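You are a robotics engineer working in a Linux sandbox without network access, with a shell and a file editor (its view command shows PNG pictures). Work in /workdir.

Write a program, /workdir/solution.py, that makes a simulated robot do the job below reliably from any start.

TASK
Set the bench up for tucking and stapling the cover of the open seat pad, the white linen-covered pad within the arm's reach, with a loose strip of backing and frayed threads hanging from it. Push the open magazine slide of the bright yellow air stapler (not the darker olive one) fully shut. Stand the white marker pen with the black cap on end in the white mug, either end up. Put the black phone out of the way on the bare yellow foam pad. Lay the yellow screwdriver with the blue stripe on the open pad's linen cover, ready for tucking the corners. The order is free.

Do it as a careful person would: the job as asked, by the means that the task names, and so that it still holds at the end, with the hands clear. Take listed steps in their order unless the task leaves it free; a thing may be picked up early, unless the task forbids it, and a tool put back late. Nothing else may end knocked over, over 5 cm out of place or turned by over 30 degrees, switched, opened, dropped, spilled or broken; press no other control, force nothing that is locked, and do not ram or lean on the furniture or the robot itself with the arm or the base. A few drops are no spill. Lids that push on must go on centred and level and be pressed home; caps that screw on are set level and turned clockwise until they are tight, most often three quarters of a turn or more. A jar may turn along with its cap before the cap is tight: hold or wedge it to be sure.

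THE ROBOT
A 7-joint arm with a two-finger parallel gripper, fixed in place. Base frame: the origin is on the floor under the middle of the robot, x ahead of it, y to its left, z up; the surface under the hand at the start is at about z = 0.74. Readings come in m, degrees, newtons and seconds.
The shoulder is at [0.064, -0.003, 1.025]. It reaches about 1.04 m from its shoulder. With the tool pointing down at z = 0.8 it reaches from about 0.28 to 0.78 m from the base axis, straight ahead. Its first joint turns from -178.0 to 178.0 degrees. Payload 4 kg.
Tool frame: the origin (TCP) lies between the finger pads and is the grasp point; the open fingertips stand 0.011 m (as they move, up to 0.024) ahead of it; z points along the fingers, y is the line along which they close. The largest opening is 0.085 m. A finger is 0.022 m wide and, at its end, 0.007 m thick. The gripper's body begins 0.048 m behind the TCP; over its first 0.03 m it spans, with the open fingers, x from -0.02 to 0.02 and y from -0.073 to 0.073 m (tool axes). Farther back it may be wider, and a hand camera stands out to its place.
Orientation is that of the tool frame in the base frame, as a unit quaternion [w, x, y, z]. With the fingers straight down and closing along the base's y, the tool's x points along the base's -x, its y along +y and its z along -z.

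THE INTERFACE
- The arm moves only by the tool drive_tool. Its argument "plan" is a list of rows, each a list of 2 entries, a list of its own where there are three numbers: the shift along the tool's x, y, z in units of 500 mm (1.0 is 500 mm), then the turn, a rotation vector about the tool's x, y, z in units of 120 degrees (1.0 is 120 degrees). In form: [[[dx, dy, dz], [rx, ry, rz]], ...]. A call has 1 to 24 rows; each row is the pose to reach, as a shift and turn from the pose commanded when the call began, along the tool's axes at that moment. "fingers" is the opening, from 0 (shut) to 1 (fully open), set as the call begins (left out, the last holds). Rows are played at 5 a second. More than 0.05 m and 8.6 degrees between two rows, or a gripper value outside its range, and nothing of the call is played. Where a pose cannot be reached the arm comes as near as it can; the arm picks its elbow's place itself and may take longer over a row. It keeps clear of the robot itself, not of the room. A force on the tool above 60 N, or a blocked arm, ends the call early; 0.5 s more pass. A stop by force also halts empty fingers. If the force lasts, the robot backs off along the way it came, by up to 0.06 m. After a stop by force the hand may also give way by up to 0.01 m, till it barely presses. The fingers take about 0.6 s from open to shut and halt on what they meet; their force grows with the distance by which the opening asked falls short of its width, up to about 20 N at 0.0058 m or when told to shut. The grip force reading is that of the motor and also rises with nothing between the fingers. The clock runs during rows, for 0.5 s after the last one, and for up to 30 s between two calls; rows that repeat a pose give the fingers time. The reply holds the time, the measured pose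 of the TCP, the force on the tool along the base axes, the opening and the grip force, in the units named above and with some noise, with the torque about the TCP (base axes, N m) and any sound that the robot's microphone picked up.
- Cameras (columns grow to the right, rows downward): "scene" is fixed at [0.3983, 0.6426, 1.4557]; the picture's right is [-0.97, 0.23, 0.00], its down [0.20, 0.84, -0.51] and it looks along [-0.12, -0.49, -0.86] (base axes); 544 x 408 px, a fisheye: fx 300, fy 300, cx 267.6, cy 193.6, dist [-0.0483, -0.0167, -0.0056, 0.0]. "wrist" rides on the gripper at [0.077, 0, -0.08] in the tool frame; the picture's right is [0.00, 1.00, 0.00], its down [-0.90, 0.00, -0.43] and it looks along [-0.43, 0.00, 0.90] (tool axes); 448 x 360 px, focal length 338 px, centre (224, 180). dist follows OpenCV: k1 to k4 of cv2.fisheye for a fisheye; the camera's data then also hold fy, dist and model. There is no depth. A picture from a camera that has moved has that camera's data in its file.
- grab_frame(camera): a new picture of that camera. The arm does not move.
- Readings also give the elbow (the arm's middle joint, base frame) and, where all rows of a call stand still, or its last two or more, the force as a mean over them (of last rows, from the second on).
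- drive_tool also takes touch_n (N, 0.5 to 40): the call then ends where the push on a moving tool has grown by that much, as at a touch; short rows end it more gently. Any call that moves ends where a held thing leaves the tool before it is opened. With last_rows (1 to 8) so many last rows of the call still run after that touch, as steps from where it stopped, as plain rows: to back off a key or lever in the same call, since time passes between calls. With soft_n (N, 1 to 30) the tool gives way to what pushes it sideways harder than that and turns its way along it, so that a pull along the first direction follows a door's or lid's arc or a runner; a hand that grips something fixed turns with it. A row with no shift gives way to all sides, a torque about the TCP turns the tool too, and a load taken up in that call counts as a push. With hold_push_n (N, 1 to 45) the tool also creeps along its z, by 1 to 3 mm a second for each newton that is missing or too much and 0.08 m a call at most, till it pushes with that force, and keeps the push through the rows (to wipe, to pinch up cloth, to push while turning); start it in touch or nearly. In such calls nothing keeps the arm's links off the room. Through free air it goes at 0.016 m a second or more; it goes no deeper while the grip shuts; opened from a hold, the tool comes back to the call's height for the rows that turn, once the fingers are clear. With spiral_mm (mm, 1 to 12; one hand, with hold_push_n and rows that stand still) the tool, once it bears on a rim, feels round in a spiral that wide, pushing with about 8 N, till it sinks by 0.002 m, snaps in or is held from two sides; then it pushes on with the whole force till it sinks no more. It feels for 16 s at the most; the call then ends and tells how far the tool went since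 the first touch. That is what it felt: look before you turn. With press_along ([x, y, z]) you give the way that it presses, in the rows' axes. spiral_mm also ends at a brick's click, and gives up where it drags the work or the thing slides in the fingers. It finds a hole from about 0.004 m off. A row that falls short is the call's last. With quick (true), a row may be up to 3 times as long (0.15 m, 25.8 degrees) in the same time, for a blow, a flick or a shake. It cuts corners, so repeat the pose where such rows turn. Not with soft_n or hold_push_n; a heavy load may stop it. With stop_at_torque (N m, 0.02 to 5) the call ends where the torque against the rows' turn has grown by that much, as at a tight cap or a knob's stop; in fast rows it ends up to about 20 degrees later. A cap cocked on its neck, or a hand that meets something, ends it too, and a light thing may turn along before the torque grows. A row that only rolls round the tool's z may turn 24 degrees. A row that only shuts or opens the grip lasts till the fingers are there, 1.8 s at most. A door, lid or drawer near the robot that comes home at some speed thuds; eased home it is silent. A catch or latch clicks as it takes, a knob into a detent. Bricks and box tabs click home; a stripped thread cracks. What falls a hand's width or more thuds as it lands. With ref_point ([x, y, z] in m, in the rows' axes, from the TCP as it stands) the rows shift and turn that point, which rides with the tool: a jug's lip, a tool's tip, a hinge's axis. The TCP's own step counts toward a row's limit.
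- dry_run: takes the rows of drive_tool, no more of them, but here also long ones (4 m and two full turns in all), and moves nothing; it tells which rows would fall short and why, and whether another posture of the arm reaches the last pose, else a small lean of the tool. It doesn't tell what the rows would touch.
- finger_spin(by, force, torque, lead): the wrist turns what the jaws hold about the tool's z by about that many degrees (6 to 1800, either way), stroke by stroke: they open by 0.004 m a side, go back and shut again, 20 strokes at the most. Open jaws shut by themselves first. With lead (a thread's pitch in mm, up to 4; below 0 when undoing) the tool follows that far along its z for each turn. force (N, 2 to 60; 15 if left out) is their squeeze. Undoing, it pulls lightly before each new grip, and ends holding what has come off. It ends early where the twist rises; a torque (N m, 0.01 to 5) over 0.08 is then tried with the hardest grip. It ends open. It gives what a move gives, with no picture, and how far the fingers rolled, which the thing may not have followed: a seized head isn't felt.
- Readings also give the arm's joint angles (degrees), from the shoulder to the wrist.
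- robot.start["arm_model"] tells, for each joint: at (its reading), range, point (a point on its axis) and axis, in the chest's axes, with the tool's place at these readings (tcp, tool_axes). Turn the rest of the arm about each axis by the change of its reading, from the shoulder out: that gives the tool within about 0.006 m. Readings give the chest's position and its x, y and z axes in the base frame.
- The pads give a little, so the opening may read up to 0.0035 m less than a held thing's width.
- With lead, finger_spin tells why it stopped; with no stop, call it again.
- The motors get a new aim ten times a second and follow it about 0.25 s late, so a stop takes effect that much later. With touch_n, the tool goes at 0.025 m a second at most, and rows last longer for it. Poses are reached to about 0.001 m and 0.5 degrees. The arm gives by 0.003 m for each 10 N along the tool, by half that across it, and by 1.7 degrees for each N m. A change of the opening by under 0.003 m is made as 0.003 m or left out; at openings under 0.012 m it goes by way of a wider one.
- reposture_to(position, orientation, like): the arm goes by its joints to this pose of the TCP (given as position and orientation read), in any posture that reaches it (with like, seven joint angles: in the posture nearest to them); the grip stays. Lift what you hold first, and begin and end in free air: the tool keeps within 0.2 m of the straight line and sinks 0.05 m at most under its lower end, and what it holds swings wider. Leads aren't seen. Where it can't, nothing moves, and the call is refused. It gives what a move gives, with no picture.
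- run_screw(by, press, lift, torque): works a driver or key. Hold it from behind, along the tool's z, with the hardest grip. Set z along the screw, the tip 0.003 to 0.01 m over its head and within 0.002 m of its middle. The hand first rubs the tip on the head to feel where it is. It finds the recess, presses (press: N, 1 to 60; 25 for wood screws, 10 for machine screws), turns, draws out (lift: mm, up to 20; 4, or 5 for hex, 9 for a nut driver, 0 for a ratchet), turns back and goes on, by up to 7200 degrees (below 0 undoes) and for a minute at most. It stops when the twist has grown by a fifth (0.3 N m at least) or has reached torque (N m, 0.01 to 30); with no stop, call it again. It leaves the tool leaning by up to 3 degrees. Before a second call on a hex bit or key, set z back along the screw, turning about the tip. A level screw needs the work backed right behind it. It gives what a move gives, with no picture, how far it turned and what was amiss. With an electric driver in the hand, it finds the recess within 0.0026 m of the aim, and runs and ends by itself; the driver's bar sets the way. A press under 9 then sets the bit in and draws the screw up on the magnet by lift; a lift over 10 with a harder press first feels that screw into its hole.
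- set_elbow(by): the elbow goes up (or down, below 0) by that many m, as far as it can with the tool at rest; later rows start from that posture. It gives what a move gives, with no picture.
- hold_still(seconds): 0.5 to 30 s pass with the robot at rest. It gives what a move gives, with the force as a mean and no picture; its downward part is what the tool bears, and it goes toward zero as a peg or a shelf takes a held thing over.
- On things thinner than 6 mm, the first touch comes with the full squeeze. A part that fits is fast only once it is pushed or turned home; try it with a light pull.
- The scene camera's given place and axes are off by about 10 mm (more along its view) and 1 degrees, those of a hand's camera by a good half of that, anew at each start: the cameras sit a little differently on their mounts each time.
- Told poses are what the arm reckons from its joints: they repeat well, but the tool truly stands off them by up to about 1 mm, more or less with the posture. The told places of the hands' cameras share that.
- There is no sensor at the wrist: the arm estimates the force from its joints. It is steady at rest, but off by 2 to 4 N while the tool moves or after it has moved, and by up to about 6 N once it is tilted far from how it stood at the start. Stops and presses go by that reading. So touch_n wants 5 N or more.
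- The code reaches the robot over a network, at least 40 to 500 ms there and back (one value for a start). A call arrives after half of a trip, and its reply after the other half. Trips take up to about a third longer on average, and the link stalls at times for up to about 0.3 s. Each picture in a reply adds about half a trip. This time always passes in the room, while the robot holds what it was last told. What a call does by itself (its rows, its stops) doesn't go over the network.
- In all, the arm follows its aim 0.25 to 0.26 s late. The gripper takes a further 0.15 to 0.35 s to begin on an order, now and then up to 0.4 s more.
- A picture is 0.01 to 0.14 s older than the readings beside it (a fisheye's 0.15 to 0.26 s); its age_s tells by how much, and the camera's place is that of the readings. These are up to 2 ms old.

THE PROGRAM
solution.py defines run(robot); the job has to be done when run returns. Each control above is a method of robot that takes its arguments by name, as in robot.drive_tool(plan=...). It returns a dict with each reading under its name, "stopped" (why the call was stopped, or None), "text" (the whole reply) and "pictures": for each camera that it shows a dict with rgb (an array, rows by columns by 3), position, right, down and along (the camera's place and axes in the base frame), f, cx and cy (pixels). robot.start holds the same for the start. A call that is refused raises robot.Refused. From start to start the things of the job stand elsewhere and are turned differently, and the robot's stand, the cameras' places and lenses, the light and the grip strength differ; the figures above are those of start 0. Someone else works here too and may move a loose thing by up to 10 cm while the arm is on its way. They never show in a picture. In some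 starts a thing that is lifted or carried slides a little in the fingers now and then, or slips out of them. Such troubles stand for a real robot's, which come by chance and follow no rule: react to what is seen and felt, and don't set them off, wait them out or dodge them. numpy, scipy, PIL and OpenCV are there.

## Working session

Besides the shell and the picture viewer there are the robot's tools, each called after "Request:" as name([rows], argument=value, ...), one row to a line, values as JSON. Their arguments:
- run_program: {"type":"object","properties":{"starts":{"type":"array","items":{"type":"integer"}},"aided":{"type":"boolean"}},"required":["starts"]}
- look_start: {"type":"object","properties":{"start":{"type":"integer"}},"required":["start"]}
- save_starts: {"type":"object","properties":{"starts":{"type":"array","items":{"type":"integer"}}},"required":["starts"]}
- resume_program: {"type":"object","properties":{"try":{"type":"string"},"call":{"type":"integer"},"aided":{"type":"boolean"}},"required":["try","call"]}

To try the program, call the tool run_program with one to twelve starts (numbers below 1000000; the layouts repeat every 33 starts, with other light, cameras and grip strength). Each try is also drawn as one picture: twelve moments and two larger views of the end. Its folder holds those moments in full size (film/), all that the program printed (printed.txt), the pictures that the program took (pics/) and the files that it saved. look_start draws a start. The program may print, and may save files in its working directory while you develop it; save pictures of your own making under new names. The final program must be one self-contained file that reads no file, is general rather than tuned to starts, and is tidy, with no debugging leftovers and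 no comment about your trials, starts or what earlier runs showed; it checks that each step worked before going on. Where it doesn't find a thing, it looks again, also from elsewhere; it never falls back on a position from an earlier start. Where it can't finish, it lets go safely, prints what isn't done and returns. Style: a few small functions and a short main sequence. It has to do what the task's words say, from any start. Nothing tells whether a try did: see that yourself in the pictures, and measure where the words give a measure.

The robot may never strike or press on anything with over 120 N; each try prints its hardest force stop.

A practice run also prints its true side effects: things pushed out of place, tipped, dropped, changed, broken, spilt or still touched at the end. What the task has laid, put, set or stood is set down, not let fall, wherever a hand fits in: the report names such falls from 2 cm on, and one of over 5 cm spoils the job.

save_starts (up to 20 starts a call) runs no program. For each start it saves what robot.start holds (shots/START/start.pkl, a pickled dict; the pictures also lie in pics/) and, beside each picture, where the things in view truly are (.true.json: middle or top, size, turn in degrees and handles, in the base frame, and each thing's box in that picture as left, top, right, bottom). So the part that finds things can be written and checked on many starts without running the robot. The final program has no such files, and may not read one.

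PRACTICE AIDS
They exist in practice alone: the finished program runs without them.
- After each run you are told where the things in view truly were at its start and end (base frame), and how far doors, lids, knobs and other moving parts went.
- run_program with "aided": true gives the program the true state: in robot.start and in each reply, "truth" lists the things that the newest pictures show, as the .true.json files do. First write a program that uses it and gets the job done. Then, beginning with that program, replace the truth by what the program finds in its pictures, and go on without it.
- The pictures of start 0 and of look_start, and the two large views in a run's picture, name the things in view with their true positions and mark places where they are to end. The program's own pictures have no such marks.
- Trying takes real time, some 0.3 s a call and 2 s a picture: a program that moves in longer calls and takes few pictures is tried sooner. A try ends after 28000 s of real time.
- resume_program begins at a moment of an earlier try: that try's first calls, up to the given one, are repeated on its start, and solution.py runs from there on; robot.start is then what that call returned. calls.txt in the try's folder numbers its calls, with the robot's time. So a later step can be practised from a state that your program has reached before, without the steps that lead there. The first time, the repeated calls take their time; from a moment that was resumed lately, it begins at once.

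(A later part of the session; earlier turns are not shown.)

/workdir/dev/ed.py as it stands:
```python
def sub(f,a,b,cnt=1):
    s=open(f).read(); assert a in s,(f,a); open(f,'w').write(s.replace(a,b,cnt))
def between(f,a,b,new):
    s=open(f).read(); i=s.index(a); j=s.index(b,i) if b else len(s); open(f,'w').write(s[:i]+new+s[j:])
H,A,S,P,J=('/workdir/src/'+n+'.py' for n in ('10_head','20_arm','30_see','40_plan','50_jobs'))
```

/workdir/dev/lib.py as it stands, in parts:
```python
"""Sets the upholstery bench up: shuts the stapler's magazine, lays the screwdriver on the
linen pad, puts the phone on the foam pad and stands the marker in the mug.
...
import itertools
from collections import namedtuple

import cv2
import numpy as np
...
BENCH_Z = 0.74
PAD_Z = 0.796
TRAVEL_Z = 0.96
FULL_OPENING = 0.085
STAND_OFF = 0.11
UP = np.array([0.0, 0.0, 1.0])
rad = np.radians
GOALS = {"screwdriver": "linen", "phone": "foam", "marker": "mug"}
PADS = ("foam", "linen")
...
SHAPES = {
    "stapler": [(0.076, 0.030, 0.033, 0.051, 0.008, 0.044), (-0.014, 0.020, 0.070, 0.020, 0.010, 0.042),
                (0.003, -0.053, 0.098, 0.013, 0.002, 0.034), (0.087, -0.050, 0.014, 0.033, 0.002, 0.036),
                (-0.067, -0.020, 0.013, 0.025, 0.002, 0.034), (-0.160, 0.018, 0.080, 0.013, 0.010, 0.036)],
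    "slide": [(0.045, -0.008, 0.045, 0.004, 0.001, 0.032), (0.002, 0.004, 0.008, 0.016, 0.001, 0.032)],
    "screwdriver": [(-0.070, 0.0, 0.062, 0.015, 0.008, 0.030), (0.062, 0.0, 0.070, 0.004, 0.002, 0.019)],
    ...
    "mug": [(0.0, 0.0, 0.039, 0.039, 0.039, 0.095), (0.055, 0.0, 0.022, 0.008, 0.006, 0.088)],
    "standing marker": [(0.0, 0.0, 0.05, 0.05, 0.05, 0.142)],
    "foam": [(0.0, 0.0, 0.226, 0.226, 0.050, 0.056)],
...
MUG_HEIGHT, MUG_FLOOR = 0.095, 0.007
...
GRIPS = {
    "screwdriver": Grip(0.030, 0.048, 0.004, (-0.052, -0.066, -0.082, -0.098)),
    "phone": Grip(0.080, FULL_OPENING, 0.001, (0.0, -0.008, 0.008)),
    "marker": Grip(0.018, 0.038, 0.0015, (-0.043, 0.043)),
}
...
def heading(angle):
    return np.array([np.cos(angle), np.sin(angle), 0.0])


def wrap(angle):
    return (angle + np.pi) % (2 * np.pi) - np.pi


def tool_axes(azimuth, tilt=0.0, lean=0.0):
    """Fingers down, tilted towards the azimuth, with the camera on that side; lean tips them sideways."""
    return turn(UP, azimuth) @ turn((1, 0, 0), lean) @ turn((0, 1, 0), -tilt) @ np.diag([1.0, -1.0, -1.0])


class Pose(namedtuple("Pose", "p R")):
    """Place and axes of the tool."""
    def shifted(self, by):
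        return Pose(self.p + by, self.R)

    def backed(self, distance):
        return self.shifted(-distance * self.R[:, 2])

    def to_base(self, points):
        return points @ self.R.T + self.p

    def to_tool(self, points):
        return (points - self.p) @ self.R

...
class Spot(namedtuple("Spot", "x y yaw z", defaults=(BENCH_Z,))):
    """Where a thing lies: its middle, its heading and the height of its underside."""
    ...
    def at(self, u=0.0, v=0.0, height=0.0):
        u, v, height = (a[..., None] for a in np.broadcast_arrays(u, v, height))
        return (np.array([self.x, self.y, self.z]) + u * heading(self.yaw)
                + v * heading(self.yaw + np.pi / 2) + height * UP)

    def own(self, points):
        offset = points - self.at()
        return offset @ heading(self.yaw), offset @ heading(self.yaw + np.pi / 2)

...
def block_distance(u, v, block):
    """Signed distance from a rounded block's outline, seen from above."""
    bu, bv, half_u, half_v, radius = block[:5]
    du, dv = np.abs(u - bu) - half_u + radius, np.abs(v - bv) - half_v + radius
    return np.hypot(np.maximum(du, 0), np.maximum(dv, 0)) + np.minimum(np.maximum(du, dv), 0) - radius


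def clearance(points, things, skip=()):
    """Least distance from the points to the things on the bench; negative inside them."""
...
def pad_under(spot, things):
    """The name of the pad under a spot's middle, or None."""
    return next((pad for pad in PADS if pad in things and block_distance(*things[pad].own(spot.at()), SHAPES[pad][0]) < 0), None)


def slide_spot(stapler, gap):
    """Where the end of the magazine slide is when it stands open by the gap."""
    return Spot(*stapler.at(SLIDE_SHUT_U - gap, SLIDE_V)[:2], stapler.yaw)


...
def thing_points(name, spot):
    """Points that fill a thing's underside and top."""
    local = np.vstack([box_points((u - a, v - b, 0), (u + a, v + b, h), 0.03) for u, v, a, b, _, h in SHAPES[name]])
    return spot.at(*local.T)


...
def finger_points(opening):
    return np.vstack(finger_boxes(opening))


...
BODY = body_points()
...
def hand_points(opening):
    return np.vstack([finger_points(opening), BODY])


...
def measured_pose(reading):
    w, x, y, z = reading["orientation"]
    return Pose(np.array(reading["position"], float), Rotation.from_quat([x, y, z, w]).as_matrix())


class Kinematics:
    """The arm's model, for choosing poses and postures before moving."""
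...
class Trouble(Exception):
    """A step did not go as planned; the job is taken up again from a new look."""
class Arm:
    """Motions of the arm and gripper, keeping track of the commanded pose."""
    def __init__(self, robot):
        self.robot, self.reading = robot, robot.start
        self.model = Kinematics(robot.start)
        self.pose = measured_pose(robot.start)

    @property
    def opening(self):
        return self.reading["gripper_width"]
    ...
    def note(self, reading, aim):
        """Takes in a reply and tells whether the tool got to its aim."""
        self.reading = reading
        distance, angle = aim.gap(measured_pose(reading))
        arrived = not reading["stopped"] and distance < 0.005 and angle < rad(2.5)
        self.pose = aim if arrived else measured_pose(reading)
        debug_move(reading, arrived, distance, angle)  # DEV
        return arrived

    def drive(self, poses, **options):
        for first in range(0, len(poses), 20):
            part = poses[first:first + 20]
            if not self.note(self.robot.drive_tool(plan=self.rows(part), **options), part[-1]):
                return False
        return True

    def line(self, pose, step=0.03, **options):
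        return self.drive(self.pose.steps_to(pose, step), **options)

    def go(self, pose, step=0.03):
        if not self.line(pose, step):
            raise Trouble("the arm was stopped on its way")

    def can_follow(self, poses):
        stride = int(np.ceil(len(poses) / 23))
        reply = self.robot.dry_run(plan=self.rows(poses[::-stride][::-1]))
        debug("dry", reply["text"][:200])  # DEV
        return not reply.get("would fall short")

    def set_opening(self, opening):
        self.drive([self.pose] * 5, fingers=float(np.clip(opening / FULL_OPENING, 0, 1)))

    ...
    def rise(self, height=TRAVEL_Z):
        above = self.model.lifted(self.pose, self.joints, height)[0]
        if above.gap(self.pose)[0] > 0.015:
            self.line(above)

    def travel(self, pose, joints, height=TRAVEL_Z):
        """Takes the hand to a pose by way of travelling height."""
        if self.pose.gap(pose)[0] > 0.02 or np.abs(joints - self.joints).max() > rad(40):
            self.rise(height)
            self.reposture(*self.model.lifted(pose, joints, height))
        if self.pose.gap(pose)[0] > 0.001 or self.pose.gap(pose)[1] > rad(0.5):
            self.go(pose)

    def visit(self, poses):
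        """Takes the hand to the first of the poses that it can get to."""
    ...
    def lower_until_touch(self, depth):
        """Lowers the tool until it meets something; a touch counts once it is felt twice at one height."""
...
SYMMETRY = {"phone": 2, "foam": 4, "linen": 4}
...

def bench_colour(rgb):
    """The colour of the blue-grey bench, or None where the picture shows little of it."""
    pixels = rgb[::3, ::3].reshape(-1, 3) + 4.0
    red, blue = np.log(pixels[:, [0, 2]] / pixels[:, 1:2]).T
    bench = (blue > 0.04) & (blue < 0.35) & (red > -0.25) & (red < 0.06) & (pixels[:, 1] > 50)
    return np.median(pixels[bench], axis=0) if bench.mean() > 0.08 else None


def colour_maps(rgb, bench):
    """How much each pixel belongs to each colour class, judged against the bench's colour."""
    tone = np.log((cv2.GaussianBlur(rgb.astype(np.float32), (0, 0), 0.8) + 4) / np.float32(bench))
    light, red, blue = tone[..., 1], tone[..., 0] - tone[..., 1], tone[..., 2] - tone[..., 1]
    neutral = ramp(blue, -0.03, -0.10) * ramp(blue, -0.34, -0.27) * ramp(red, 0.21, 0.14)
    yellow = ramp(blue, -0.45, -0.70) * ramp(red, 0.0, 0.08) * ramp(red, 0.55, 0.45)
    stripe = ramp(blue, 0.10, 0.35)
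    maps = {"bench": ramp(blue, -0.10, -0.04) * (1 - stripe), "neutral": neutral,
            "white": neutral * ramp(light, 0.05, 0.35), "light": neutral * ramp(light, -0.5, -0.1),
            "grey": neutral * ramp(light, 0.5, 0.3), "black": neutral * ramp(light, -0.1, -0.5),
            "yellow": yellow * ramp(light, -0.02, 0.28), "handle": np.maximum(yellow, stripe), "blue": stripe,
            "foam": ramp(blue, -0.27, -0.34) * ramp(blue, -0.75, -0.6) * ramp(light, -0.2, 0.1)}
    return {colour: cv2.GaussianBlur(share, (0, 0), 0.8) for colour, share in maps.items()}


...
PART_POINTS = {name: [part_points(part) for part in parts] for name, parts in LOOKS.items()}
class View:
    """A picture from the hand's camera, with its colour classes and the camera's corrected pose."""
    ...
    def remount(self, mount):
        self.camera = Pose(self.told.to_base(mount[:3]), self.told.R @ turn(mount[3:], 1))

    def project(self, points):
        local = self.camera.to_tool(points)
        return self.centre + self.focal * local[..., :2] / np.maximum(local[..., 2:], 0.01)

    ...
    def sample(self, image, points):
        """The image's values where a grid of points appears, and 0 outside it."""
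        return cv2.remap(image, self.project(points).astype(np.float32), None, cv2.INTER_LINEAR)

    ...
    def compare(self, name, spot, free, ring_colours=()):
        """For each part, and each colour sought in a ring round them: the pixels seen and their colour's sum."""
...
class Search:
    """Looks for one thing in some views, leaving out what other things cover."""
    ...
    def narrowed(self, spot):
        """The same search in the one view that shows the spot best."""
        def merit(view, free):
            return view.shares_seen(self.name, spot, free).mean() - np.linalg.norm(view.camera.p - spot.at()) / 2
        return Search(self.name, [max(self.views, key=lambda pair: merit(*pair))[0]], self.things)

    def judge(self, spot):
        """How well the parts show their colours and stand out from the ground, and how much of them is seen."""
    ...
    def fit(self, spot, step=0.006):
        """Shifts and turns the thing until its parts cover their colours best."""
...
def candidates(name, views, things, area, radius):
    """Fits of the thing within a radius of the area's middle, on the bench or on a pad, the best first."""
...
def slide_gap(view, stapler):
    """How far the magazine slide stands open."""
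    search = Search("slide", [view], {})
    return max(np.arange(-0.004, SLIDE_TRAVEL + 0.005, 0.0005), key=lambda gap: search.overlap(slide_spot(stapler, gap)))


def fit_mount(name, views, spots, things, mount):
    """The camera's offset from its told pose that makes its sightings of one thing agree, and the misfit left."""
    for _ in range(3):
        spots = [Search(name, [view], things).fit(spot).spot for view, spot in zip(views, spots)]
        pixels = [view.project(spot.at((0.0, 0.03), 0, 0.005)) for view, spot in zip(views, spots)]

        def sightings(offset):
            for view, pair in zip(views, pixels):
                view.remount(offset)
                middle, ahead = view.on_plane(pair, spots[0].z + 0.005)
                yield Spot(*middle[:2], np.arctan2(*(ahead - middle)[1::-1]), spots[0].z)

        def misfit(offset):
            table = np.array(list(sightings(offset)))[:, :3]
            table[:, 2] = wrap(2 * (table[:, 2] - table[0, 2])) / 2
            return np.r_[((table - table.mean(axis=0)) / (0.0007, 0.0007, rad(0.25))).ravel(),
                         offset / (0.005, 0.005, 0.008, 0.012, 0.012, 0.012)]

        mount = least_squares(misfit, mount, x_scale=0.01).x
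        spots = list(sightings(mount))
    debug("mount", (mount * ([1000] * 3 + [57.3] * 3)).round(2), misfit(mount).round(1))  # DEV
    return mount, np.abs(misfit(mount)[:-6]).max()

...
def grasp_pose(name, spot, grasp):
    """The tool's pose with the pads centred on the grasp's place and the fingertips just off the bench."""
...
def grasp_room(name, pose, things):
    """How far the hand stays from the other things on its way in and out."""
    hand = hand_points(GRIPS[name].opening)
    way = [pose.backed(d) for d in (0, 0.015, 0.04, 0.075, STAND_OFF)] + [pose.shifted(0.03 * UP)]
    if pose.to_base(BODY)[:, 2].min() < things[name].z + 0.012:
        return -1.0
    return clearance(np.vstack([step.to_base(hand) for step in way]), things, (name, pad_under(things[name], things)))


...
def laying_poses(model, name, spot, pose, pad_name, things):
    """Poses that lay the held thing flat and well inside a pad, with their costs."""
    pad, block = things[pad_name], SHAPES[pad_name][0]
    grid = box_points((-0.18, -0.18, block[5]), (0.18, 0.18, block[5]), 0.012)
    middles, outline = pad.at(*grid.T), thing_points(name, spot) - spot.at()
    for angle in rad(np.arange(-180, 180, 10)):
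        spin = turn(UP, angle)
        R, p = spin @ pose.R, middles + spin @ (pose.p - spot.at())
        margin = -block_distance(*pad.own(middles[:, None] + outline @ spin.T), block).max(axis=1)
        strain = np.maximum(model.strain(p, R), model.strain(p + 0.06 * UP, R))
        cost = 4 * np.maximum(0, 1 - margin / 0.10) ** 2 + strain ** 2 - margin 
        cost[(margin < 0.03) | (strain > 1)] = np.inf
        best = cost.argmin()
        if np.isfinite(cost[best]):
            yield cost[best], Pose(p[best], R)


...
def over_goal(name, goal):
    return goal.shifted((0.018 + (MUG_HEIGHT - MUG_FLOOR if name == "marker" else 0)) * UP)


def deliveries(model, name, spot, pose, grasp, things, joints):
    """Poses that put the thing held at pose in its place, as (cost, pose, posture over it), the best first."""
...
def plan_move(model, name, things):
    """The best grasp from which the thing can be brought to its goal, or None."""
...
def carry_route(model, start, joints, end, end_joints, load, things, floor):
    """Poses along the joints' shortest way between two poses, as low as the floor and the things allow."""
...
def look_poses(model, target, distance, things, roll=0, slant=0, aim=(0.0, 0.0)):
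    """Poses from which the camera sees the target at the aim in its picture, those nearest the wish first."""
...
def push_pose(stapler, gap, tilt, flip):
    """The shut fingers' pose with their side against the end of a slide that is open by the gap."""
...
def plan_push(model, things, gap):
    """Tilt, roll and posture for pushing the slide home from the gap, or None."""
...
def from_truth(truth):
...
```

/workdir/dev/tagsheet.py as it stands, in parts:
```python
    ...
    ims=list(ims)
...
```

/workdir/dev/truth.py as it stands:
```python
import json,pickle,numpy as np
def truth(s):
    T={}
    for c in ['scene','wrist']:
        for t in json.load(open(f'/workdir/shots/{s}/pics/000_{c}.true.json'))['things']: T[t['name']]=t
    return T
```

View /workdir/viz/a.png

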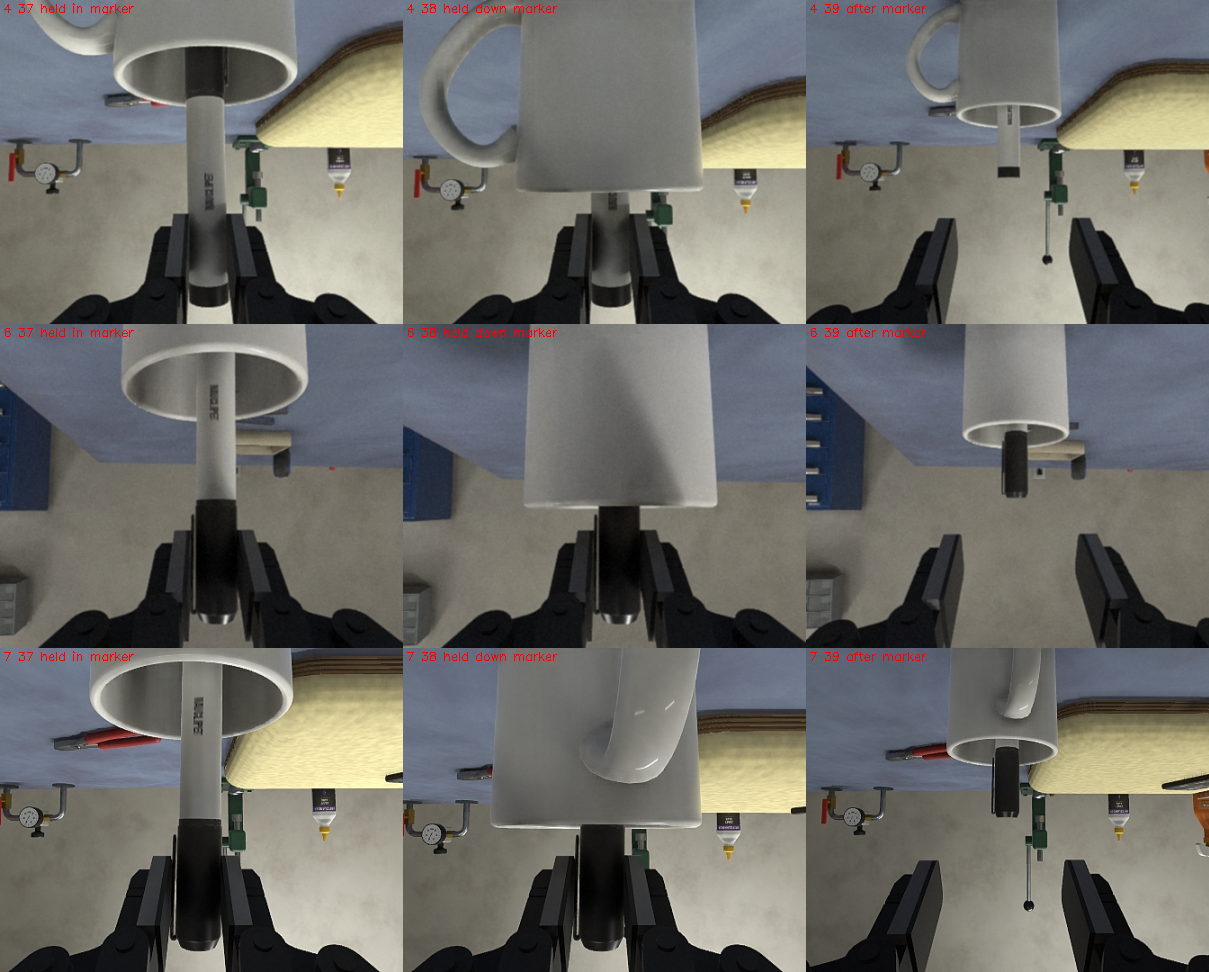

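```bash
cd /workdir && cat > src/45_track.py <<'EOF'

# ---------------------------------------------------------------- keeping track

LEAST_QUALITY = {"foam": 0.45, "linen": 0.4, "stapler": 0.33, "mug": 0.5, "phone": 0.52, "marker": 0.48,
                 "screwdriver": 0.48}
LOOK_DISTANCE = {"foam": 0.68, "linen": 0.68, "stapler": 0.40, "mug": 0.38, "phone": 0.33, "marker": 0.33,
                 "screwdriver": 0.36}
SURVEY_POSES = ((0.5, 1.27, 42), (0.45, 1.2, 45), (0.45, 1.12, 48))  # reach, height, tilt in degrees
CALIBRATION_LOOKS = ((0.23, -90, -15, (0, -0.1)), (0.42, -45, 0, (-0.38, -0.2)), (0.23, 0, 25, (0, 0)),
                     (0.42, 45, 0, (0.38, -0.2)), (0.23, 90, -15, (0, -0.1)))  # distance, roll, slant, aim


class Bench:
    """Where the things on the bench are, kept up to date from the pictures of the hand's camera."""

    def __init__(self, robot):
        self.robot, self.arm = robot, Arm(robot)
        self.model = self.arm.model
        self.things, self.laid = {}, set()
        self.mount, self.colour, self.surveys = np.zeros(6), np.array([105.0, 115.0, 135.0]), 0

    def view_of(self, reading):
        picture = reading["pictures"]["wrist"]
        self.colour = bench_colour(picture["rgb"], self.colour)
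        debug_shot(sys._getframe(2).f_code.co_name + "/" + sys._getframe(3).f_code.co_name, reading, self)  # DEV
        return View(picture, measured_pose(reading), reading["gripper_width"], self.colour, self.mount)

    def look(self):
        self.robot.hold_still(seconds=0.5)
        return self.view_of(self.robot.grab_frame(camera="wrist"))

    def look_at(self, target, distance, roll=0, slant=0, aim=(0.0, -0.1)):
        if not self.arm.visit(look_poses(self.model, target, distance, self.things, roll, slant, aim)):
            raise Trouble("there is no pose to look from")
        return self.look()

    def sight(self, name, views, least_seen=0.35):
        """Notes where the views show a thing, near its last place if it has one, and tells if they do."""
        known = self.things.get(name)
        if known:
            matches = candidates(name, views, self.things, known, 0.18)
            matches.append(Search(name, views, self.things).narrowed(known).fit(known))
        else:
            matches = candidates(name, views, self.things, Spot(*self.model.shoulder[:2], 0), 1.15 if name in PADS else 0.98)
        debug_sight(self, name, matches, least_seen)  # DEV
        matches = [match for match in matches if match.seen > least_seen and match.quality > LEAST_QUALITY[name]]
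        if matches:
            spot, folds = max(matches).spot, SYMMETRY.get(name, 1)
            yaw = known.yaw + wrap(folds * (spot.yaw - known.yaw)) / folds if known else spot.yaw
            self.things[name] = spot._replace(yaw=yaw)
        return bool(matches)

    def refresh(self, view, target=None):
        """Follows the target, and other things that have moved or are in full view; tells if the target is seen."""
        found = target is not None and self.sight(target, [view])
        for name in LEAST_QUALITY:
            if name in self.things and name != target and name not in PADS:
                fits = Search(name, [view], self.things).judge(self.things[name]).quality > LEAST_QUALITY[name]
                self.sight(name, [view], 0.85 if fits else 0.5)
        return found

    def survey(self):
        """Sweeps the camera over the whole bench, from other poses each time, and finds the things not yet known."""
        views = [] if self.surveys else [self.view_of(self.robot.start)]
        for azimuth in rad(np.arange(85, -75, -31) - 16 * self.surveys % 31):
            options = SURVEY_POSES[int(azimuth > 1.2 or self.surveys % 2):]
            if self.arm.visit(Pose(np.r_[self.model.shoulder[:2], height] + reach * heading(azimuth),
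                                   tool_axes(azimuth, rad(tilt))) for reach, height, tilt in options):
                views.append(self.look())
        self.surveys += 1
        for name in LEAST_QUALITY:
            if views and name not in self.things:
                self.sight(name, views)
        return views

    def locate(self, name):
        """Looks at a thing from above and returns that view; if it is not there, from farther, then all round."""
        for _ in range(2):
            for extra, roll in ((0.0, 0), (0.14, 45), (0.14, -45)):
                if name in self.things:
                    centre = self.things[name].at(-0.05 if name == "stapler" else 0)
                    with suppress(Trouble):
                        view = self.look_at(centre, LOOK_DISTANCE[name] + extra, roll)
                        if self.refresh(view, name):
                            return view
            self.things.pop(name, None)
            self.survey()
        raise Trouble(f"the {name} was not found")

    def calibrate(self, earlier_views):
        """Finds how the camera sits on its mount by looking at the phone from several sides."""
        for _ in range(3):
            self.locate("phone")
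            sightings = []
            for distance, roll, slant, aim in CALIBRATION_LOOKS:
                with suppress(Trouble):
                    view = self.look_at(self.things["phone"].at(), distance, roll, slant, aim)
                    if self.sight("phone", [view], 0.7):
                        sightings.append((view, self.things["phone"]))
            if len(sightings) > 3:
                mount, misfit = fit_mount("phone", *zip(*sightings), self.things, self.mount)
                if misfit < 4:
                    self.mount = mount
                    break
        for view in earlier_views:
            view.remount(self.mount)
        for name in [name for name in LEAST_QUALITY if name in self.things and name != "phone"]:
            self.sight(name, earlier_views)
EOF
cat > src/50_jobs.py <<'EOF'

# ---------------------------------------------------------------- the jobs

class Hold(namedtuple("Hold", "name spot grasp pose joints")):
    """A thing in the hand, with the spot, the grasp and the arm's pose in which it was taken."""

    def spot_with(self, pose, things):
        """The spot under the thing when the hand is at the pose."""
        ahead = pose.R @ self.pose.R.T @ heading(self.spot.yaw)
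        spot = Spot(*pose.to_base(self.pose.to_tool(self.spot.at()))[:2], np.arctan2(ahead[1], ahead[0]))
        return spot._replace(z=PAD_Z) if pad_under(spot, things) else spot


def let_go(arm, name):
    """Opens the fingers and draws them back the way they came."""
    arm.holding = False
    arm.set_opening(GRIPS[name].opening + 0.006)
    arm.line(arm.pose.backed(0.03), 0.01)
    arm.line(arm.pose.backed(STAND_OFF - 0.03))


def reach_round(bench, name, grasp):
    """Brings the fingers round a thing in two stages, looking before each whether it still lies there."""
    arm, planned = bench.arm, bench.things[name]
    for start, end in ((STAND_OFF, 0.04), (0.04, 0.0)):
        seen = bench.refresh(bench.look(), name)
        spot = bench.things[name]
        pose = grasp_pose(name, spot, grasp)
        if not seen or spot.distance(planned) > 0.012 or abs(spot.yaw - planned.yaw) > rad(8):
            raise Trouble(f"the {name} has moved")
        if grasp_room(name, pose, bench.things) < -0.001:
            raise Trouble(f"something lies too near the {name}")
        arm.line(pose.backed(start), fingers=GRIPS[name].opening / FULL_OPENING)
        arm.line(pose.backed(end), 0.005, touch_n=8)
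        if arm.pose.gap(pose.backed(end))[0] > 0.003:
            raise Trouble(f"the fingers met something on their way to the {name}")


def pick(bench, name):
    """Grips a thing so that it can be taken to its goal."""
    arm, plan = bench.arm, plan_move(bench.model, name, bench.things)
    if plan is None:
        raise Trouble(f"there is no room to grip the {name}")
    arm.travel(grasp_pose(name, bench.things[name], plan.grasp).backed(STAND_OFF), plan.joints)
    try:
        reach_round(bench, name, plan.grasp)
        arm.set_opening(0)
        debug("GRIP", name, arm.opening)  # DEV
        if abs(arm.opening - GRIPS[name].width) > 0.004:
            raise Trouble(f"the fingers did not close on the {name}")
    except Trouble:
        let_go(arm, name)
        raise
    arm.holding = True
    return Hold(name, bench.things.pop(name), plan.grasp, arm.pose, arm.joints)


def carry(bench, hold, end, joints):
    """Takes the held thing to a pose, no higher than it has to be to clear the other things."""
    arm = bench.arm
    load = np.vstack([hand_points(GRIPS[hold.name].width), hold.pose.to_tool(thing_points(hold.name, hold.spot))])
    floor = BENCH_Z + 0.025 + (MUG_HEIGHT if hold.name == "marker" else 0)
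    route = carry_route(bench.model, arm.pose, arm.joints, end, joints, load, bench.things, floor)
    if not arm.can_follow(route):
        debug("CARRY BY JOINTS")  # DEV
        arm.go(arm.pose.shifted(0.03 * UP))
        arm.travel(end, joints, TRAVEL_Z + 0.06)
    elif not arm.drive(route):
        raise Trouble(f"the arm was stopped while carrying the {hold.name}")


def enter_mug(bench, goal):
    """Lowers the marker part way into the mug and checks by a picture that the mug is round it."""
    if bench.arm.lower_until_touch(bench.arm.pose.p[2] - goal.p[2] - 0.05):
        raise Trouble("the marker met the mug's rim")
    if not mug_is_at(bench.look(), bench.things["mug"]):
        raise Trouble("the mug has moved")


def deliver(bench, hold):
    """Carries the held thing to its goal and lowers it until it rests there."""
    arm = bench.arm
    options = deliveries(bench.model, hold.name, hold.spot, hold.pose, hold.grasp, bench.things, arm.joints)
    if not options:
        raise Trouble(f"the {hold.name} cannot be brought to its place with this grip")
    _, goal, joints = options[0]
    arm.go(arm.pose.shifted(0.02 * UP), 0.007)
    carry(bench, hold, over_goal(hold.name, goal), joints)
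    if hold.name == "marker":
        enter_mug(bench, goal)
    touched = arm.lower_until_touch(arm.pose.p[2] - goal.p[2] + 0.025)
    debug("TOUCH", hold.name, touched, "%.4f" % (arm.pose.p[2] - goal.p[2]))  # DEV
    if not touched or arm.pose.p[2] > goal.p[2] + 0.02:
        raise Trouble(f"the {hold.name} did not come to rest where it should")


def put_back(bench, hold):
    """Sets the held thing down where it was taken or, failing that, under the hand."""
    with suppress(Trouble):
        carry(bench, hold, hold.pose.shifted(0.04 * UP), hold.joints)
    if bench.arm.holding:
        bench.arm.lower_until_touch(bench.arm.pose.p[2] - BENCH_Z)


def move(bench, name):
    """Takes a thing to its goal and lets go of it there."""
    bench.locate(GOALS[name])
    bench.locate(name)
    bench.laid.discard(name)
    hold = pick(bench, name)
    try:
        deliver(bench, hold)
        bench.laid.add(name)
    except Trouble:
        if bench.arm.holding:
            put_back(bench, hold)
        raise
    finally:
        if name == "marker" and name in bench.laid:
            bench.things["standing marker"] = bench.things["mug"]
        else:
            bench.things[name] = hold.spot_with(bench.arm.pose, bench.things)
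        let_go(bench.arm, name)


def measure_slide(bench):
    """Looks at the stapler and returns how far its slide stands open."""
    view = bench.locate("stapler")
    gap = slide_gap(view, bench.things["stapler"])
    bench.things["slide"] = slide_spot(bench.things["stapler"], gap)
    debug("GAP %.4f" % gap, debug_true_gap())  # DEV
    return gap


def shut_slide(bench):
    """Pushes the slide home with the side of the shut fingers."""
    arm, start = bench.arm, measure_slide(bench) + 0.02
    stapler, plan = bench.things["stapler"], plan_push(bench.model, bench.things, start)
    if plan is None:
        raise Trouble("there is no room to push the slide")
    tilt, flip, joints = plan
    arm.travel(push_pose(stapler, start, tilt, flip).shifted(0.06 * UP), joints)
    bench.refresh(bench.look())
    if bench.things["stapler"].distance(stapler) > 0.01:
        raise Trouble("the stapler has moved")
    arm.set_opening(0)
    try:
        if arm.lower_until_touch(0.06):
            raise Trouble("the fingers met something behind the slide")
        for gap in (0.002, -0.001, -0.004, -0.007):
            pushed = arm.line(push_pose(stapler, gap, tilt, flip), 0.005, touch_n=14)
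            if not pushed or (gap < 0 and "click" in arm.sounds):
                break
        arm.line(arm.pose.shifted(-0.012 * heading(stapler.yaw)), 0.006)
    finally:
        arm.line(arm.pose.shifted(0.08 * UP))


def is_done(bench, name):
    """Checks one job by a fresh look."""
    if name == "stapler":
        return measure_slide(bench) < 0.003
    if name == "marker":
        if name in bench.things:
            return False
        bench.locate("mug")
        mug = bench.things["mug"]
        return marker_stands(bench.look_at(mug.at(height=MUG_HEIGHT), 0.28, slant=50), mug)
    if name not in bench.laid:
        return False
    bench.locate(name)
    pad = bench.things[GOALS[name]]
    return block_distance(*pad.own(thing_points(name, bench.things[name])), SHAPES[GOALS[name]][0]).max() < 0


def work_on(bench, name, tries=3):
    """Does one job and checks it, trying again after trouble; returns what went wrong, or None."""
    problem = "the check failed"
    for attempt in range(tries + 1):
        try:
            if is_done(bench, name):
                debug("DONE", name)  # DEV
                return None
            if attempt < tries:
                shut_slide(bench) if name == "stapler" else move(bench, name)
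        except (Trouble, bench.robot.Refused) as trouble:
            debug("TROUBLE", name, trouble, show=True)  # DEV
            problem = str(trouble)
    return problem


JOBS = {"stapler": "shut the stapler's magazine", "screwdriver": "lay the screwdriver on the linen pad",
        "phone": "put the phone on the foam pad", "marker": "stand the marker in the mug"}


def run(robot):
    bench = Bench(robot)
    with suppress(Trouble):
        bench.calibrate(bench.survey())
    for round_ in range(3):
        problems = {name: work_on(bench, name) for name in JOBS}
        if round_ and not any(problems.values()):
            break
    bench.arm.rise()
    for name, problem in problems.items():
        print(f"Not done: {JOBS[name]} ({problem})." if problem else f"Done: {JOBS[name]}.")
EOF
cat > src/dev.py <<'EOF'

import pickle, time, sys
SHOTS=[]; LOG=[]; TRUTH={}
def debug(*a,show=False):
    LOG.append(' '.join(str(x) for x in a))
    if show: print(LOG[-1])
def debug_move(r,arrived,distance,angle):
    debug('   t=%.1f'%r['clock'],r['position'],'F',r['contact_force'],'w',r['gripper_width'],[round(v) for v in r['joint angles']],'' if arrived else 'NOT ARRIVED %.4f %.1f'%(distance,np.degrees(angle)),(r['stopped'] or '')[:70],r.get('heard',''))
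def debug_shot(tag,reply,bench):
    SHOTS.append(dict(tag=tag,pic=reply['pictures']['wrist'],truth=reply.get('truth'),pose=tuple(measured_pose(reply)),opening=reply['gripper_width'],clock=reply['clock'],mount=bench.mount,colour=bench.colour,things={k:tuple(v) for k,v in bench.things.items()}))
    debug('  shot',len(SHOTS)-1,tag)
    if reply.get('truth'):
        new=from_truth(reply['truth'])
        for n,p in new.items():
            if n in TRUTH and n!='slide' and TRUTH[n].distance(p)>0.004: debug('  TRUE MOVE',n,np.round(TRUTH[n],3),np.round(p,3))
        TRUTH.update(new)
def debug_true_gap():
    t=[t for t in SHOTS[-1]['truth'] or [] if t['name']=='yellow air stapler magazine slide']
    return t and t[0]['now']
def debug_sight(bench,name,matches,least):
    ms=sorted((m for m in matches if m.seen>least),reverse=True)
    if not ms: return
    m=ms[0]; e=''
    if name in TRUTH:
        t=TRUTH[name]; u,v=t.own(m.spot.at()); k=SYMMETRY.get(name,1); e='err %.1f %.1f %.1f'%(u*1000,v*1000,np.degrees(wrap((m.spot.yaw-t.yaw)*k)/k))
    debug('    sight',name,'q %.2f seen %.2f'%(m.quality,m.seen),'ok' if m.quality>LEAST_QUALITY[name] else 'REJ',np.round(m.spot,3),e)
def debug_save():
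    pickle.dump(SHOTS,open('shots.pkl','wb')); open('log.txt','w').write('\n'.join(LOG)+'\n')
EOF
cat > src/dev_tail.py <<'EOF'

_run=run
def run(robot):
    try: _run(robot)
    finally: debug_save()
EOF
cat > dev/mk.sh <<'EOF'
#!/bin/sh
cd /workdir && cat src/10_head.py src/20_arm.py src/30_see.py src/40_plan.py src/45_track.py src/50_jobs.py src/aided.py src/dev.py > dev/lib.py
cat dev/lib.py src/dev_tail.py > solution.py
EOF
python3 - <<'EOF'
import sys; sys.path.insert(0,'dev')
from ed import *
sub('dev/ed.py',"H,A,S,P,J=('/workdir/src/'+n+'.py' for n in ('10_head','20_arm','30_see','40_plan','50_jobs'))","H,A,S,P,T,J=('/workdir/src/'+n+'.py' for n in ('10_head','20_arm','30_see','40_plan','45_track','50_jobs'))")
sub(H,'from collections import namedtuple\n','from collections import namedtuple\nfrom contextlib import suppress\n')
between(S,'def bench_colour','def colour_maps','''def bench_colour(rgb, otherwise):
    """The colour of the blue-grey bench, unless the picture shows little of it."""
    pixels = rgb[::3, ::3].reshape(-1, 3) + 4.0
    red, blue = np.log(pixels[:, [0, 2]] / pixels[:, 1:2]).T
    bench = (blue > 0.04) & (blue < 0.35) & (red > -0.25) & (red < 0.06) & (pixels[:, 1] > 50)
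    return np.median(pixels[bench], axis=0) if bench.mean() > 0.08 else otherwise


''')
sub(S,'def fit_mount(','''def mug_is_at(view, mug):
    """Whether a view from beside the mug shows it at its spot."""
    search = Search("mug", [view], {})
    count, total = view.compare("mug", mug, view.free).T
    debug("MUG AT", (total / np.maximum(count, 1)).round(2), count, search.fit(mug), mug)  # DEV
    return total[[0, 3]].sum() > 0.7 * count[[0, 3]].sum() and search.fit(mug).spot.distance(mug) < 0.02


def marker_stands(view, mug):
    """Whether the marker's black end shows above the mug in a slanting view."""
    tops = mug.at(*np.meshgrid(*[np.linspace(-0.055, 0.055, 45)] * 2), 0.13)
    darkness = cv2.blur(view.sample(view.maps["black"] * view.free, tops), (4, 4))
    debug("STANDS", darkness.max())  # DEV
    return darkness.max() > 0.6


def fit_mount(''')
sub(A,'''        self.pose = measured_pose(robot.start)

''','''        self.pose = measured_pose(robot.start)
        self.holding, self.sounds = False, ""

''')
sub(A,'''        debug_move(reading, arrived, distance, angle)  # DEV
''','''        self.sounds += str(reading.get("heard") or "")
        debug_move(reading, arrived, distance, angle)  # DEV
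        if self.holding and (self.opening < 0.004 or "left the tool" in (reading["stopped"] or "")):
            self.holding = False
            raise Trouble("the thing slipped out of the fingers")
''')
sub(J,'''    arm.set_opening(0)
    try:
        if arm.lower''','''    arm.set_opening(0)
    arm.sounds = ""
    try:
        if arm.lower''')
sub(T if 0 else '/workdir/src/45_track.py','''    def look_at(self, target, distance, roll=0, slant=0, aim=(0.0, -0.1)):
''','''    def look_at(self, target, distance, roll=0, slant=0, aim=(0.0, -0.1)):
        if self.arm.opening < FULL_OPENING - 0.005:
            self.arm.rise()
            self.arm.set_opening(FULL_OPENING)
''') if 0 else None
EOF
grep -h -o "click[^\"']*" runs/012_start4/log.txt | head; grep -n "heard\|click" runs/012_start4/log.txt | head -5
```

```text
click
37:   t=73.2 [0.4794, -0.0622, 0.775] F [-2.1, 3.4, 1.6] w 0.0 [-8, 39, 1, 110, -1, 31, 10]   click
```

```bash
cd /workdir && python3 - <<'EOF'
import sys; sys.path.insert(0,'dev')
from ed import *
sub(A,'''        """Takes the hand to a pose by way of travelling height."""
        if self.pose.gap(pose)[0] > 0.02 or np.abs(joints - self.joints).max() > rad(40):
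            self.rise(height)
''','''        """Takes the hand to a pose by way of travelling height; empty fingers open on the way."""
        if self.pose.gap(pose)[0] > 0.02 or np.abs(joints - self.joints).max() > rad(40):
            self.rise(height)
            if not self.holding and self.opening < FULL_OPENING - 0.002:
                self.set_opening(FULL_OPENING)
''')
sub(P,'''    if pose.to_base(BODY)[:, 2].min() < things[name].z + 0.012:
        return -1.0
    return clearance(np.vstack([step.to_base(hand) for step in way]), things, (name, pad_under(things[name], things)))''',
'''    if pose.to_base(BODY)[:, 2].min() < things[name].z + 0.012:
        return -1.0
    points = [step.to_base(hand) for step in way] + [pose.backed(STAND_OFF).to_base(finger_points(FULL_OPENING))]
    return clearance(np.vstack(points), things, (name, pad_under(things[name], things)))''')
sub(P,'- margin \n','- margin\n')
EOF
cat > dev/ev.py <<'EOF'
import sys,time; sys.path.insert(0,'/workdir/dev')
from lib import *
import tagsheet, pickle
np.set_printoptions(linewidth=200,suppress=True,precision=2)
def views_of(S,mount=None):
    bench=np.array([105.,115,135]); out=[]
    for s in S:
        bench=bench_colour(s['pic']['rgb'],bench)
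        out.append(View(s['pic'],Pose(*s['pose']),s['opening'],bench,s['mount'] if mount is None else mount))
    return out
def view_of(s): return View(s['pic'],Pose(*s['pose']),s['opening'],s['colour'],s['mount'])
def things_of(s): return {k:Spot(*v) for k,v in s['things'].items()}
def draw(view,things,scale=1,free=None):
    im=cv2.resize(view.rgb[:,:,::-1],None,fx=scale,fy=scale,interpolation=cv2.INTER_CUBIC)
    for n,sp in (things.items() if isinstance(things,dict) else things):
        for pts in PART_POINTS.get(n,()):
            uv=(view.project(sp.pose.to_base(pts))+0.5)*scale-0.5
            cv2.polylines(im,[cv2.convexHull(np.rint(16*uv).astype(np.int32))],True,(0,0,255),1,cv2.LINE_AA,4)
    m=cv2.resize(view.free if free is None else free,None,fx=scale,fy=scale,interpolation=cv2.INTER_NEAREST)
    cv2.drawContours(im,cv2.findContours(1-m,cv2.RETR_LIST,cv2.CHAIN_APPROX_NONE)[0],-1,(0,255,0),1)
    return im
def err(n,a,t):
    u,v=t.own(a.at()); k=SYMMETRY.get(n,1); return np.array([u*1000,v*1000,np.degrees(wrap((a.yaw-t.yaw)*k)/k)])
EOF
cat > dev/planall.py <<'EOF'
import sys,time; sys.path.insert(0,'/workdir/dev')
from lib import *
from truth import truth
for s in range(33):
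    d=pickle.load(open(f'/workdir/shots/{s}/start.pkl','rb')); m=Kinematics(d); th=from_truth(truth(s).values())
    t=time.time(); out=[]
    for g in (0.10,0.125):
        p=plan_push(m,th,g); out.append(p and (int(np.degrees(p[0]).round()),p[1]))
    for n in GOALS:
        p=plan_move(m,n,th); out.append(p and '%s %.1f %.3f %d t%d l%d'%(n[:2],p.grasp.cost,p.grasp.place,p.grasp.flip,round(np.degrees(p.grasp.tilt)),round(np.degrees(p.grasp.lean)))); th.pop(n)
    print(s,out,'%.1fs'%(time.time()-t))
EOF
dev/mk.sh && python3 dev/planall.py
```

```text
0 [(0, 0), (-8, 0), 'sc 1.4 -0.066 0 t0 l0', 'ph 1.0 0.000 0 t40 l0', 'ma 0.2 -0.043 0 t30 l0'] 9.3s
1 [(0, 0), (0, 0), 'sc 0.8 -0.052 1 t10 l0', 'ph 1.0 0.000 1 t40 l0', 'ma 2.8 0.043 1 t0 l7'] 8.9s
2 [(0, 0), (-8, 0), 'sc 0.0 -0.052 1 t0 l0', 'ph 0.9 0.000 1 t35 l0', 'ma 0.2 0.043 1 t30 l0'] 9.6s
3 [(0, 0), (0, 0), 'sc 2.1 -0.066 0 t0 l0', 'ph 1.0 0.000 0 t40 l0', 'ma 0.3 -0.043 0 t40 l0'] 8.7s
4 [(0, 0), (0, 0), 'sc 1.4 -0.066 0 t0 l0', 'ph 1.1 0.000 0 t40 l0', 'ma 0.2 -0.043 0 t30 l0'] 8.4s
5 [(0, 0), (-8, 0), 'sc 0.2 -0.052 0 t10 l0', 'ph 0.9 0.000 0 t35 l0', 'ma 0.3 -0.043 0 t30 l0'] 8.7s
6 [(0, 0), (0, 0), 'sc 0.7 -0.052 0 t20 l0', 'ph 1.0 0.000 0 t40 l0', 'ma 0.2 0.043 1 t30 l0'] 8.0s
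7 [(0, 0), (0, 0), 'sc 0.0 -0.052 1 t0 l0', 'ph 1.2 0.000 1 t50 l0', 'ma 0.2 0.043 1 t30 l0'] 8.6s
8 [(0, 0), (-8, 0), 'sc 0.0 -0.052 1 t0 l0', 'ph 1.7 0.000 0 t35 l0', 'ma 0.2 0.043 1 t30 l0'] 9.2s
9 [(-8, 0), (-8, 0), 'sc 0.0 -0.052 1 t0 l0', 'ph 0.8 0.000 0 t30 l0', 'ma 0.2 -0.043 0 t30 l0'] 10.0s
10 [(0, 0), (-8, 0), 'sc 0.0 -0.052 1 t0 l0', 'ph 1.0 0.000 0 t40 l0', 'ma 0.2 0.043 1 t40 l0'] 9.4s
11 [(0, 0), (0, 0), 'sc 1.7 -0.066 0 t0 l0', 'ph 1.2 0.000 1 t50 l0', 'ma 0.2 -0.043 0 t30 l0'] 9.3s
12 [(-8, 0), (-8, 0), 'sc 0.2 -0.052 0 t10 l0', 'ph 0.9 0.000 0 t35 l0', 'ma 0.2 -0.043 0 t30 l0'] 9.7s
13 [(-8, 0), (-8, 0), 'sc 0.0 -0.052 1 t0 l0', 'ph 0.8 0.000 0 t30 l0', 'ma 0.3 -0.043 0 t30 l0'] 10.1s
14 [(0, 0), (0, 0), 'sc 1.2 -0.052 1 t50 l0', 'ph 1.0 0.000 0 t35 l0', 'ma 0.2 0.043 1 t30 l0'] 11.4s
15 [(0, 0), (0, 0), 'sc 0.3 -0.052 0 t10 l0', 'ph 1.2 0.000 1 t50 l0', 'ma 0.2 -0.043 0 t30 l0'] 6.3s
16 [(0, 0), (0, 0), 'sc 0.5 -0.052 0 t10 l0', 'ph 1.1 0.000 1 t40 l0', 'ma 0.4 0.043 1 t40 l0'] 8.6s
17 [(0, 0), (0, 0), 'sc 0.5 -0.052 0 t20 l0', 'ph 1.4 0.000 1 t40 l0', 'ma 0.2 -0.043 0 t30 l0'] 7.5s
18 [(0, 0), (-8, 0), 'sc 1.4 -0.066 0 t0 l0', 'ph 1.0 0.000 0 t35 l0', 'ma 0.3 -0.043 0 t40 l0'] 8.7s
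19 [(0, 0), (0, 0), 'sc 0.7 -0.052 1 t20 l0', 'ph 2.0 0.000 1 t35 l0', 'ma 0.5 -0.043 0 t30 l0'] 8.6s
20 [(0, 0), (0, 0), 'sc 0.0 -0.052 1 t0 l0', 'ph 1.0 0.000 0 t40 l0', 'ma 0.2 -0.043 0 t30 l0'] 9.4s
21 [(-8, 0), (-8, 0), 'sc 0.0 -0.052 1 t0 l0', 'ph 0.8 0.000 0 t30 l0', 'ma 0.2 0.043 1 t30 l0'] 9.1s
22 [(0, 0), (0, 0), 'sc 0.5 -0.052 0 t20 l0', 'ph 0.8 0.000 0 t30 l0', 'ma 0.2 -0.043 0 t30 l0'] 8.7s
23 [(0, 0), (0, 0), 'sc 0.0 -0.052 1 t0 l0', 'ph 1.2 0.000 1 t50 l0', 'ma 0.2 0.043 1 t30 l0'] 8.7s
24 [(0, 0), (0, 0), 'sc 1.8 -0.052 0 t0 l7', 'ph 1.1 0.000 0 t35 l0', 'ma 0.2 -0.043 0 t30 l0'] 8.7s
25 [(0, 0), (0, 0), 'sc 2.1 -0.066 0 t0 l0', 'ph 1.3 0.000 1 t45 l0', 'ma 0.2 -0.043 0 t30 l0'] 9.5s
26 [(0, 0), (0, 0), 'sc 0.1 -0.052 1 t0 l0', 'ph 1.2 0.000 0 t35 l0', 'ma 0.2 0.043 1 t30 l0'] 8.4s
27 [(0, 0), (0, 0), 'sc 0.1 -0.052 0 t0 l0', 'ph 1.2 0.000 1 t50 l0', 'ma 0.2 0.043 1 t30 l0'] 9.6s
28 [(0, 0), (0, 0), 'sc 1.6 -0.052 1 t20 l-7', 'ph 2.0 0.000 0 t30 l0', 'ma 0.2 0.043 1 t30 l0'] 8.5s
29 [(0, 0), (0, 0), 'sc 0.2 -0.052 0 t0 l0', 'ph 1.2 0.000 1 t35 l0', 'ma 0.2 0.043 1 t30 l0'] 8.9s
30 [(0, 0), (0, 0), 'sc 0.8 -0.052 1 t30 l0', 'ph 1.7 0.000 1 t35 l0', 'ma 0.2 0.043 1 t30 l0'] 8.5s
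31 [(0, 0), (-8, 0), 'sc 0.0 -0.052 0 t0 l0', 'ph 1.0 0.000 0 t40 l0', 'ma 0.2 0.043 1 t30 l0'] 10.3s
32 [(0, 0), (0, 0), 'sc 0.0 -0.052 0 t0 l0', 'ph 1.0 0.000 1 t40 l0', 'ma 1.0 -0.043 0 t10 l0'] 8.4s
```

Request:
run_program(starts=[4,13], aided=true)

```text
start 4: the program crashed; ended at 10 s after 3 calls; force stops 0; side effects: none; picture: runs/014_start4/film.png
truly, at the start (base frame, m): yellow air stapler magazine slide middle [0.488, -0.068, 0.762], slid to 0.08 (shut 0.0, open 0.11); mobile phone middle [0.544, -0.288, 0.745], turned -141.0 degrees; foam of the bare seat pad top [1.03, -0.15, 0.796], turned -94.0 degrees; marker pen middle [0.541, -0.464, 0.749], turned -81.0 degrees; mug middle [0.663, -0.518, 0.787], turned -104.0 degrees; blue-striped screwdriver middle [0.72, 0.026, 0.755], turned -90.0 degrees; linen cover middle [0.567, 0.499, 0.778], its own corners [[0.24, 0.614, 0.743], [0.428, 0.223, 0.751], [0.848, 0.367, 0.742], [0.717, 0.77, 0.742]], 83% lying open; yellow air stapler hose coupler middle [0.469, 0.01, 0.762], turned -90.0 degrees; yellow air stapler trigger middle [0.623, -0.03, 0.762], turned to -0.0 degrees (shut 0.0, open 14.0); yellow air stapler middle [0.595, -0.008, 0.762], turned -90.0 degrees; loose thread middle [0.717, -0.126, 0.741]
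truly, at the end (base frame, m): yellow air stapler magazine slide middle [0.488, -0.068, 0.762], slid to 0.08 (shut 0.0, open 0.11); mobile phone middle [0.544, -0.288, 0.745], turned -141.0 degrees; foam of the bare seat pad top [1.03, -0.15, 0.796], turned -94.0 degrees; marker pen middle [0.541, -0.464, 0.749], turned -81.0 degrees; mug middle [0.663, -0.518, 0.787], turned -104.0 degrees; blue-striped screwdriver middle [0.72, 0.026, 0.755], turned -90.0 degrees; linen cover middle [0.567, 0.499, 0.778], its own corners [[0.24, 0.614, 0.743], [0.428, 0.223, 0.751], [0.848, 0.367, 0.742], [0.717, 0.77, 0.742]], 83% lying open
truly, parts that move: yellow air stapler magazine slide slides from 0 (shut) to 110 (open) mm: 80 at the start, 80 to 80 on the way, 80 at the end; yellow air stapler trigger turns from 0 (shut) to 14 (open) degrees: -0 at the start, -0 to -0 on the way, -0 at the end
Traceback (most recent call last):
  File "solution.py", line 1247, in run
    try: _run(robot)
         ~~~~^^^^^^^
  File "solution.py", line 1189, in run
    bench.calibrate(bench.survey())
                    ~~~~~~~~~~~~^^
  File "solution.py", line 950, in survey
    views.append(self.look())
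                 ~~~~~~~~~^^
  File "solution.py", line 911, in look
    return self.view_of(self.robot.grab_frame(camera="wrist"))
           ~~~~~~~~~~~~^^^^^^^^^^^^^^^^^^^^^^^^^^^^^^^^^^^^^^^
  File "solution.py", line 906, in view_of
    debug_shot(sys._getframe(2).f_code.co_name + "/" + sys._getframe(3).f_code.co_name, reading, self)  # DEV
    ~~~~~~~~~~^^^^^^^^^^^^^^^^^^^^^^^^^^^^^^^^^^^^^^^^^^^^^^^^^^^^^^^^^^^^^^^^^^^^^^^^^^^^^^^^^^^^^^^^
  File "solution.py", line 1225, in debug_shot
    SHOTS.append(dict(tag=tag,pic=reply['pictures']['wrist'],truth=reply.get('truth'),pose=tuple(measured_pose(reply)),opening=reply['gripper_width'],clock=reply['clock'],mount=bench.mount,colour=bench.colour,things={k:tuple(v) for k,v in bench.things.items()}))
                                                                                                 ~~~~~~~~~~~~~^^^^^^^
  File "solution.py", line 216, in measured_pose
    w, x, y, z = reading["orientation"]
                 ~~~~~~~^^^^^^^^^^^^^^^
KeyError: 'orientation'

start 13: the program crashed; ended at 9 s after 3 calls; force stops 0; side effects: none; picture: runs/014_start13/film.png
truly, at the start (base frame, m): yellow air stapler magazine slide middle [0.438, -0.018, 0.762], slid to 0.08 (shut 0.0, open 0.11); mobile phone middle [0.482, -0.15, 0.745], turned 80.0 degrees; foam of the bare seat pad top [0.98, -0.1, 0.796], turned -94.0 degrees; marker pen middle [0.478, -0.37, 0.749], turned -25.0 degrees; mug middle [0.589, -0.255, 0.787], turned 180.0 degrees; blue-striped screwdriver middle [0.48, 0.185, 0.755], turned 165.0 degrees; linen cover middle [0.517, 0.549, 0.778], its own corners [[0.19, 0.664, 0.743], [0.378, 0.273, 0.751], [0.798, 0.417, 0.742], [0.667, 0.819, 0.742]], 83% lying open
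truly, at the end (base frame, m): yellow air stapler magazine slide middle [0.438, -0.018, 0.762], slid to 0.08 (shut 0.0, open 0.11); mobile phone middle [0.482, -0.15, 0.745], turned 80.0 degrees; foam of the bare seat pad top [0.98, -0.1, 0.796], turned -94.0 degrees; marker pen middle [0.478, -0.37, 0.749], turned -25.0 degrees; mug middle [0.589, -0.255, 0.787], turned 180.0 degrees; blue-striped screwdriver middle [0.48, 0.185, 0.755], turned 165.0 degrees; linen cover middle [0.517, 0.549, 0.778], its own corners [[0.19, 0.664, 0.743], [0.378, 0.273, 0.751], [0.798, 0.417, 0.742], [0.667, 0.819, 0.742]], 83% lying open
truly, parts that move: yellow air stapler magazine slide slides from 0 (shut) to 110 (open) mm: 80 at the start, 80 to 80 on the way, 80 at the end
Traceback (most recent call last):
  File "solution.py", line 1247, in run
    try: _run(robot)
         ~~~~^^^^^^^
  File "solution.py", line 1189, in run
    bench.calibrate(bench.survey())
                    ~~~~~~~~~~~~^^
  File "solution.py", line 950, in survey
    views.append(self.look())
                 ~~~~~~~~~^^
  File "solution.py", line 911, in look
    return self.view_of(self.robot.grab_frame(camera="wrist"))
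           ~~~~~~~~~~~~^^^^^^^^^^^^^^^^^^^^^^^^^^^^^^^^^^^^^^^
  File "solution.py", line 906, in view_of
    debug_shot(sys._getframe(2).f_code.co_name + "/" + sys._getframe(3).f_code.co_name, reading, self)  # DEV
    ~~~~~~~~~~^^^^^^^^^^^^^^^^^^^^^^^^^^^^^^^^^^^^^^^^^^^^^^^^^^^^^^^^^^^^^^^^^^^^^^^^^^^^^^^^^^^^^^^^
  File "solution.py", line 1225, in debug_shot
    SHOTS.append(dict(tag=tag,pic=reply['pictures']['wrist'],truth=reply.get('truth'),pose=tuple(measured_pose(reply)),opening=reply['gripper_width'],clock=reply['clock'],mount=bench.mount,colour=bench.colour,things={k:tuple(v) for k,v in bench.things.items()}))
                                                                                                 ~~~~~~~~~~~~~^^^^^^^
  File "solution.py", line 216, in measured_pose
    w, x, y, z = reading["orientation"]
                 ~~~~~~~^^^^^^^^^^^^^^^
KeyError: 'orientation'
```

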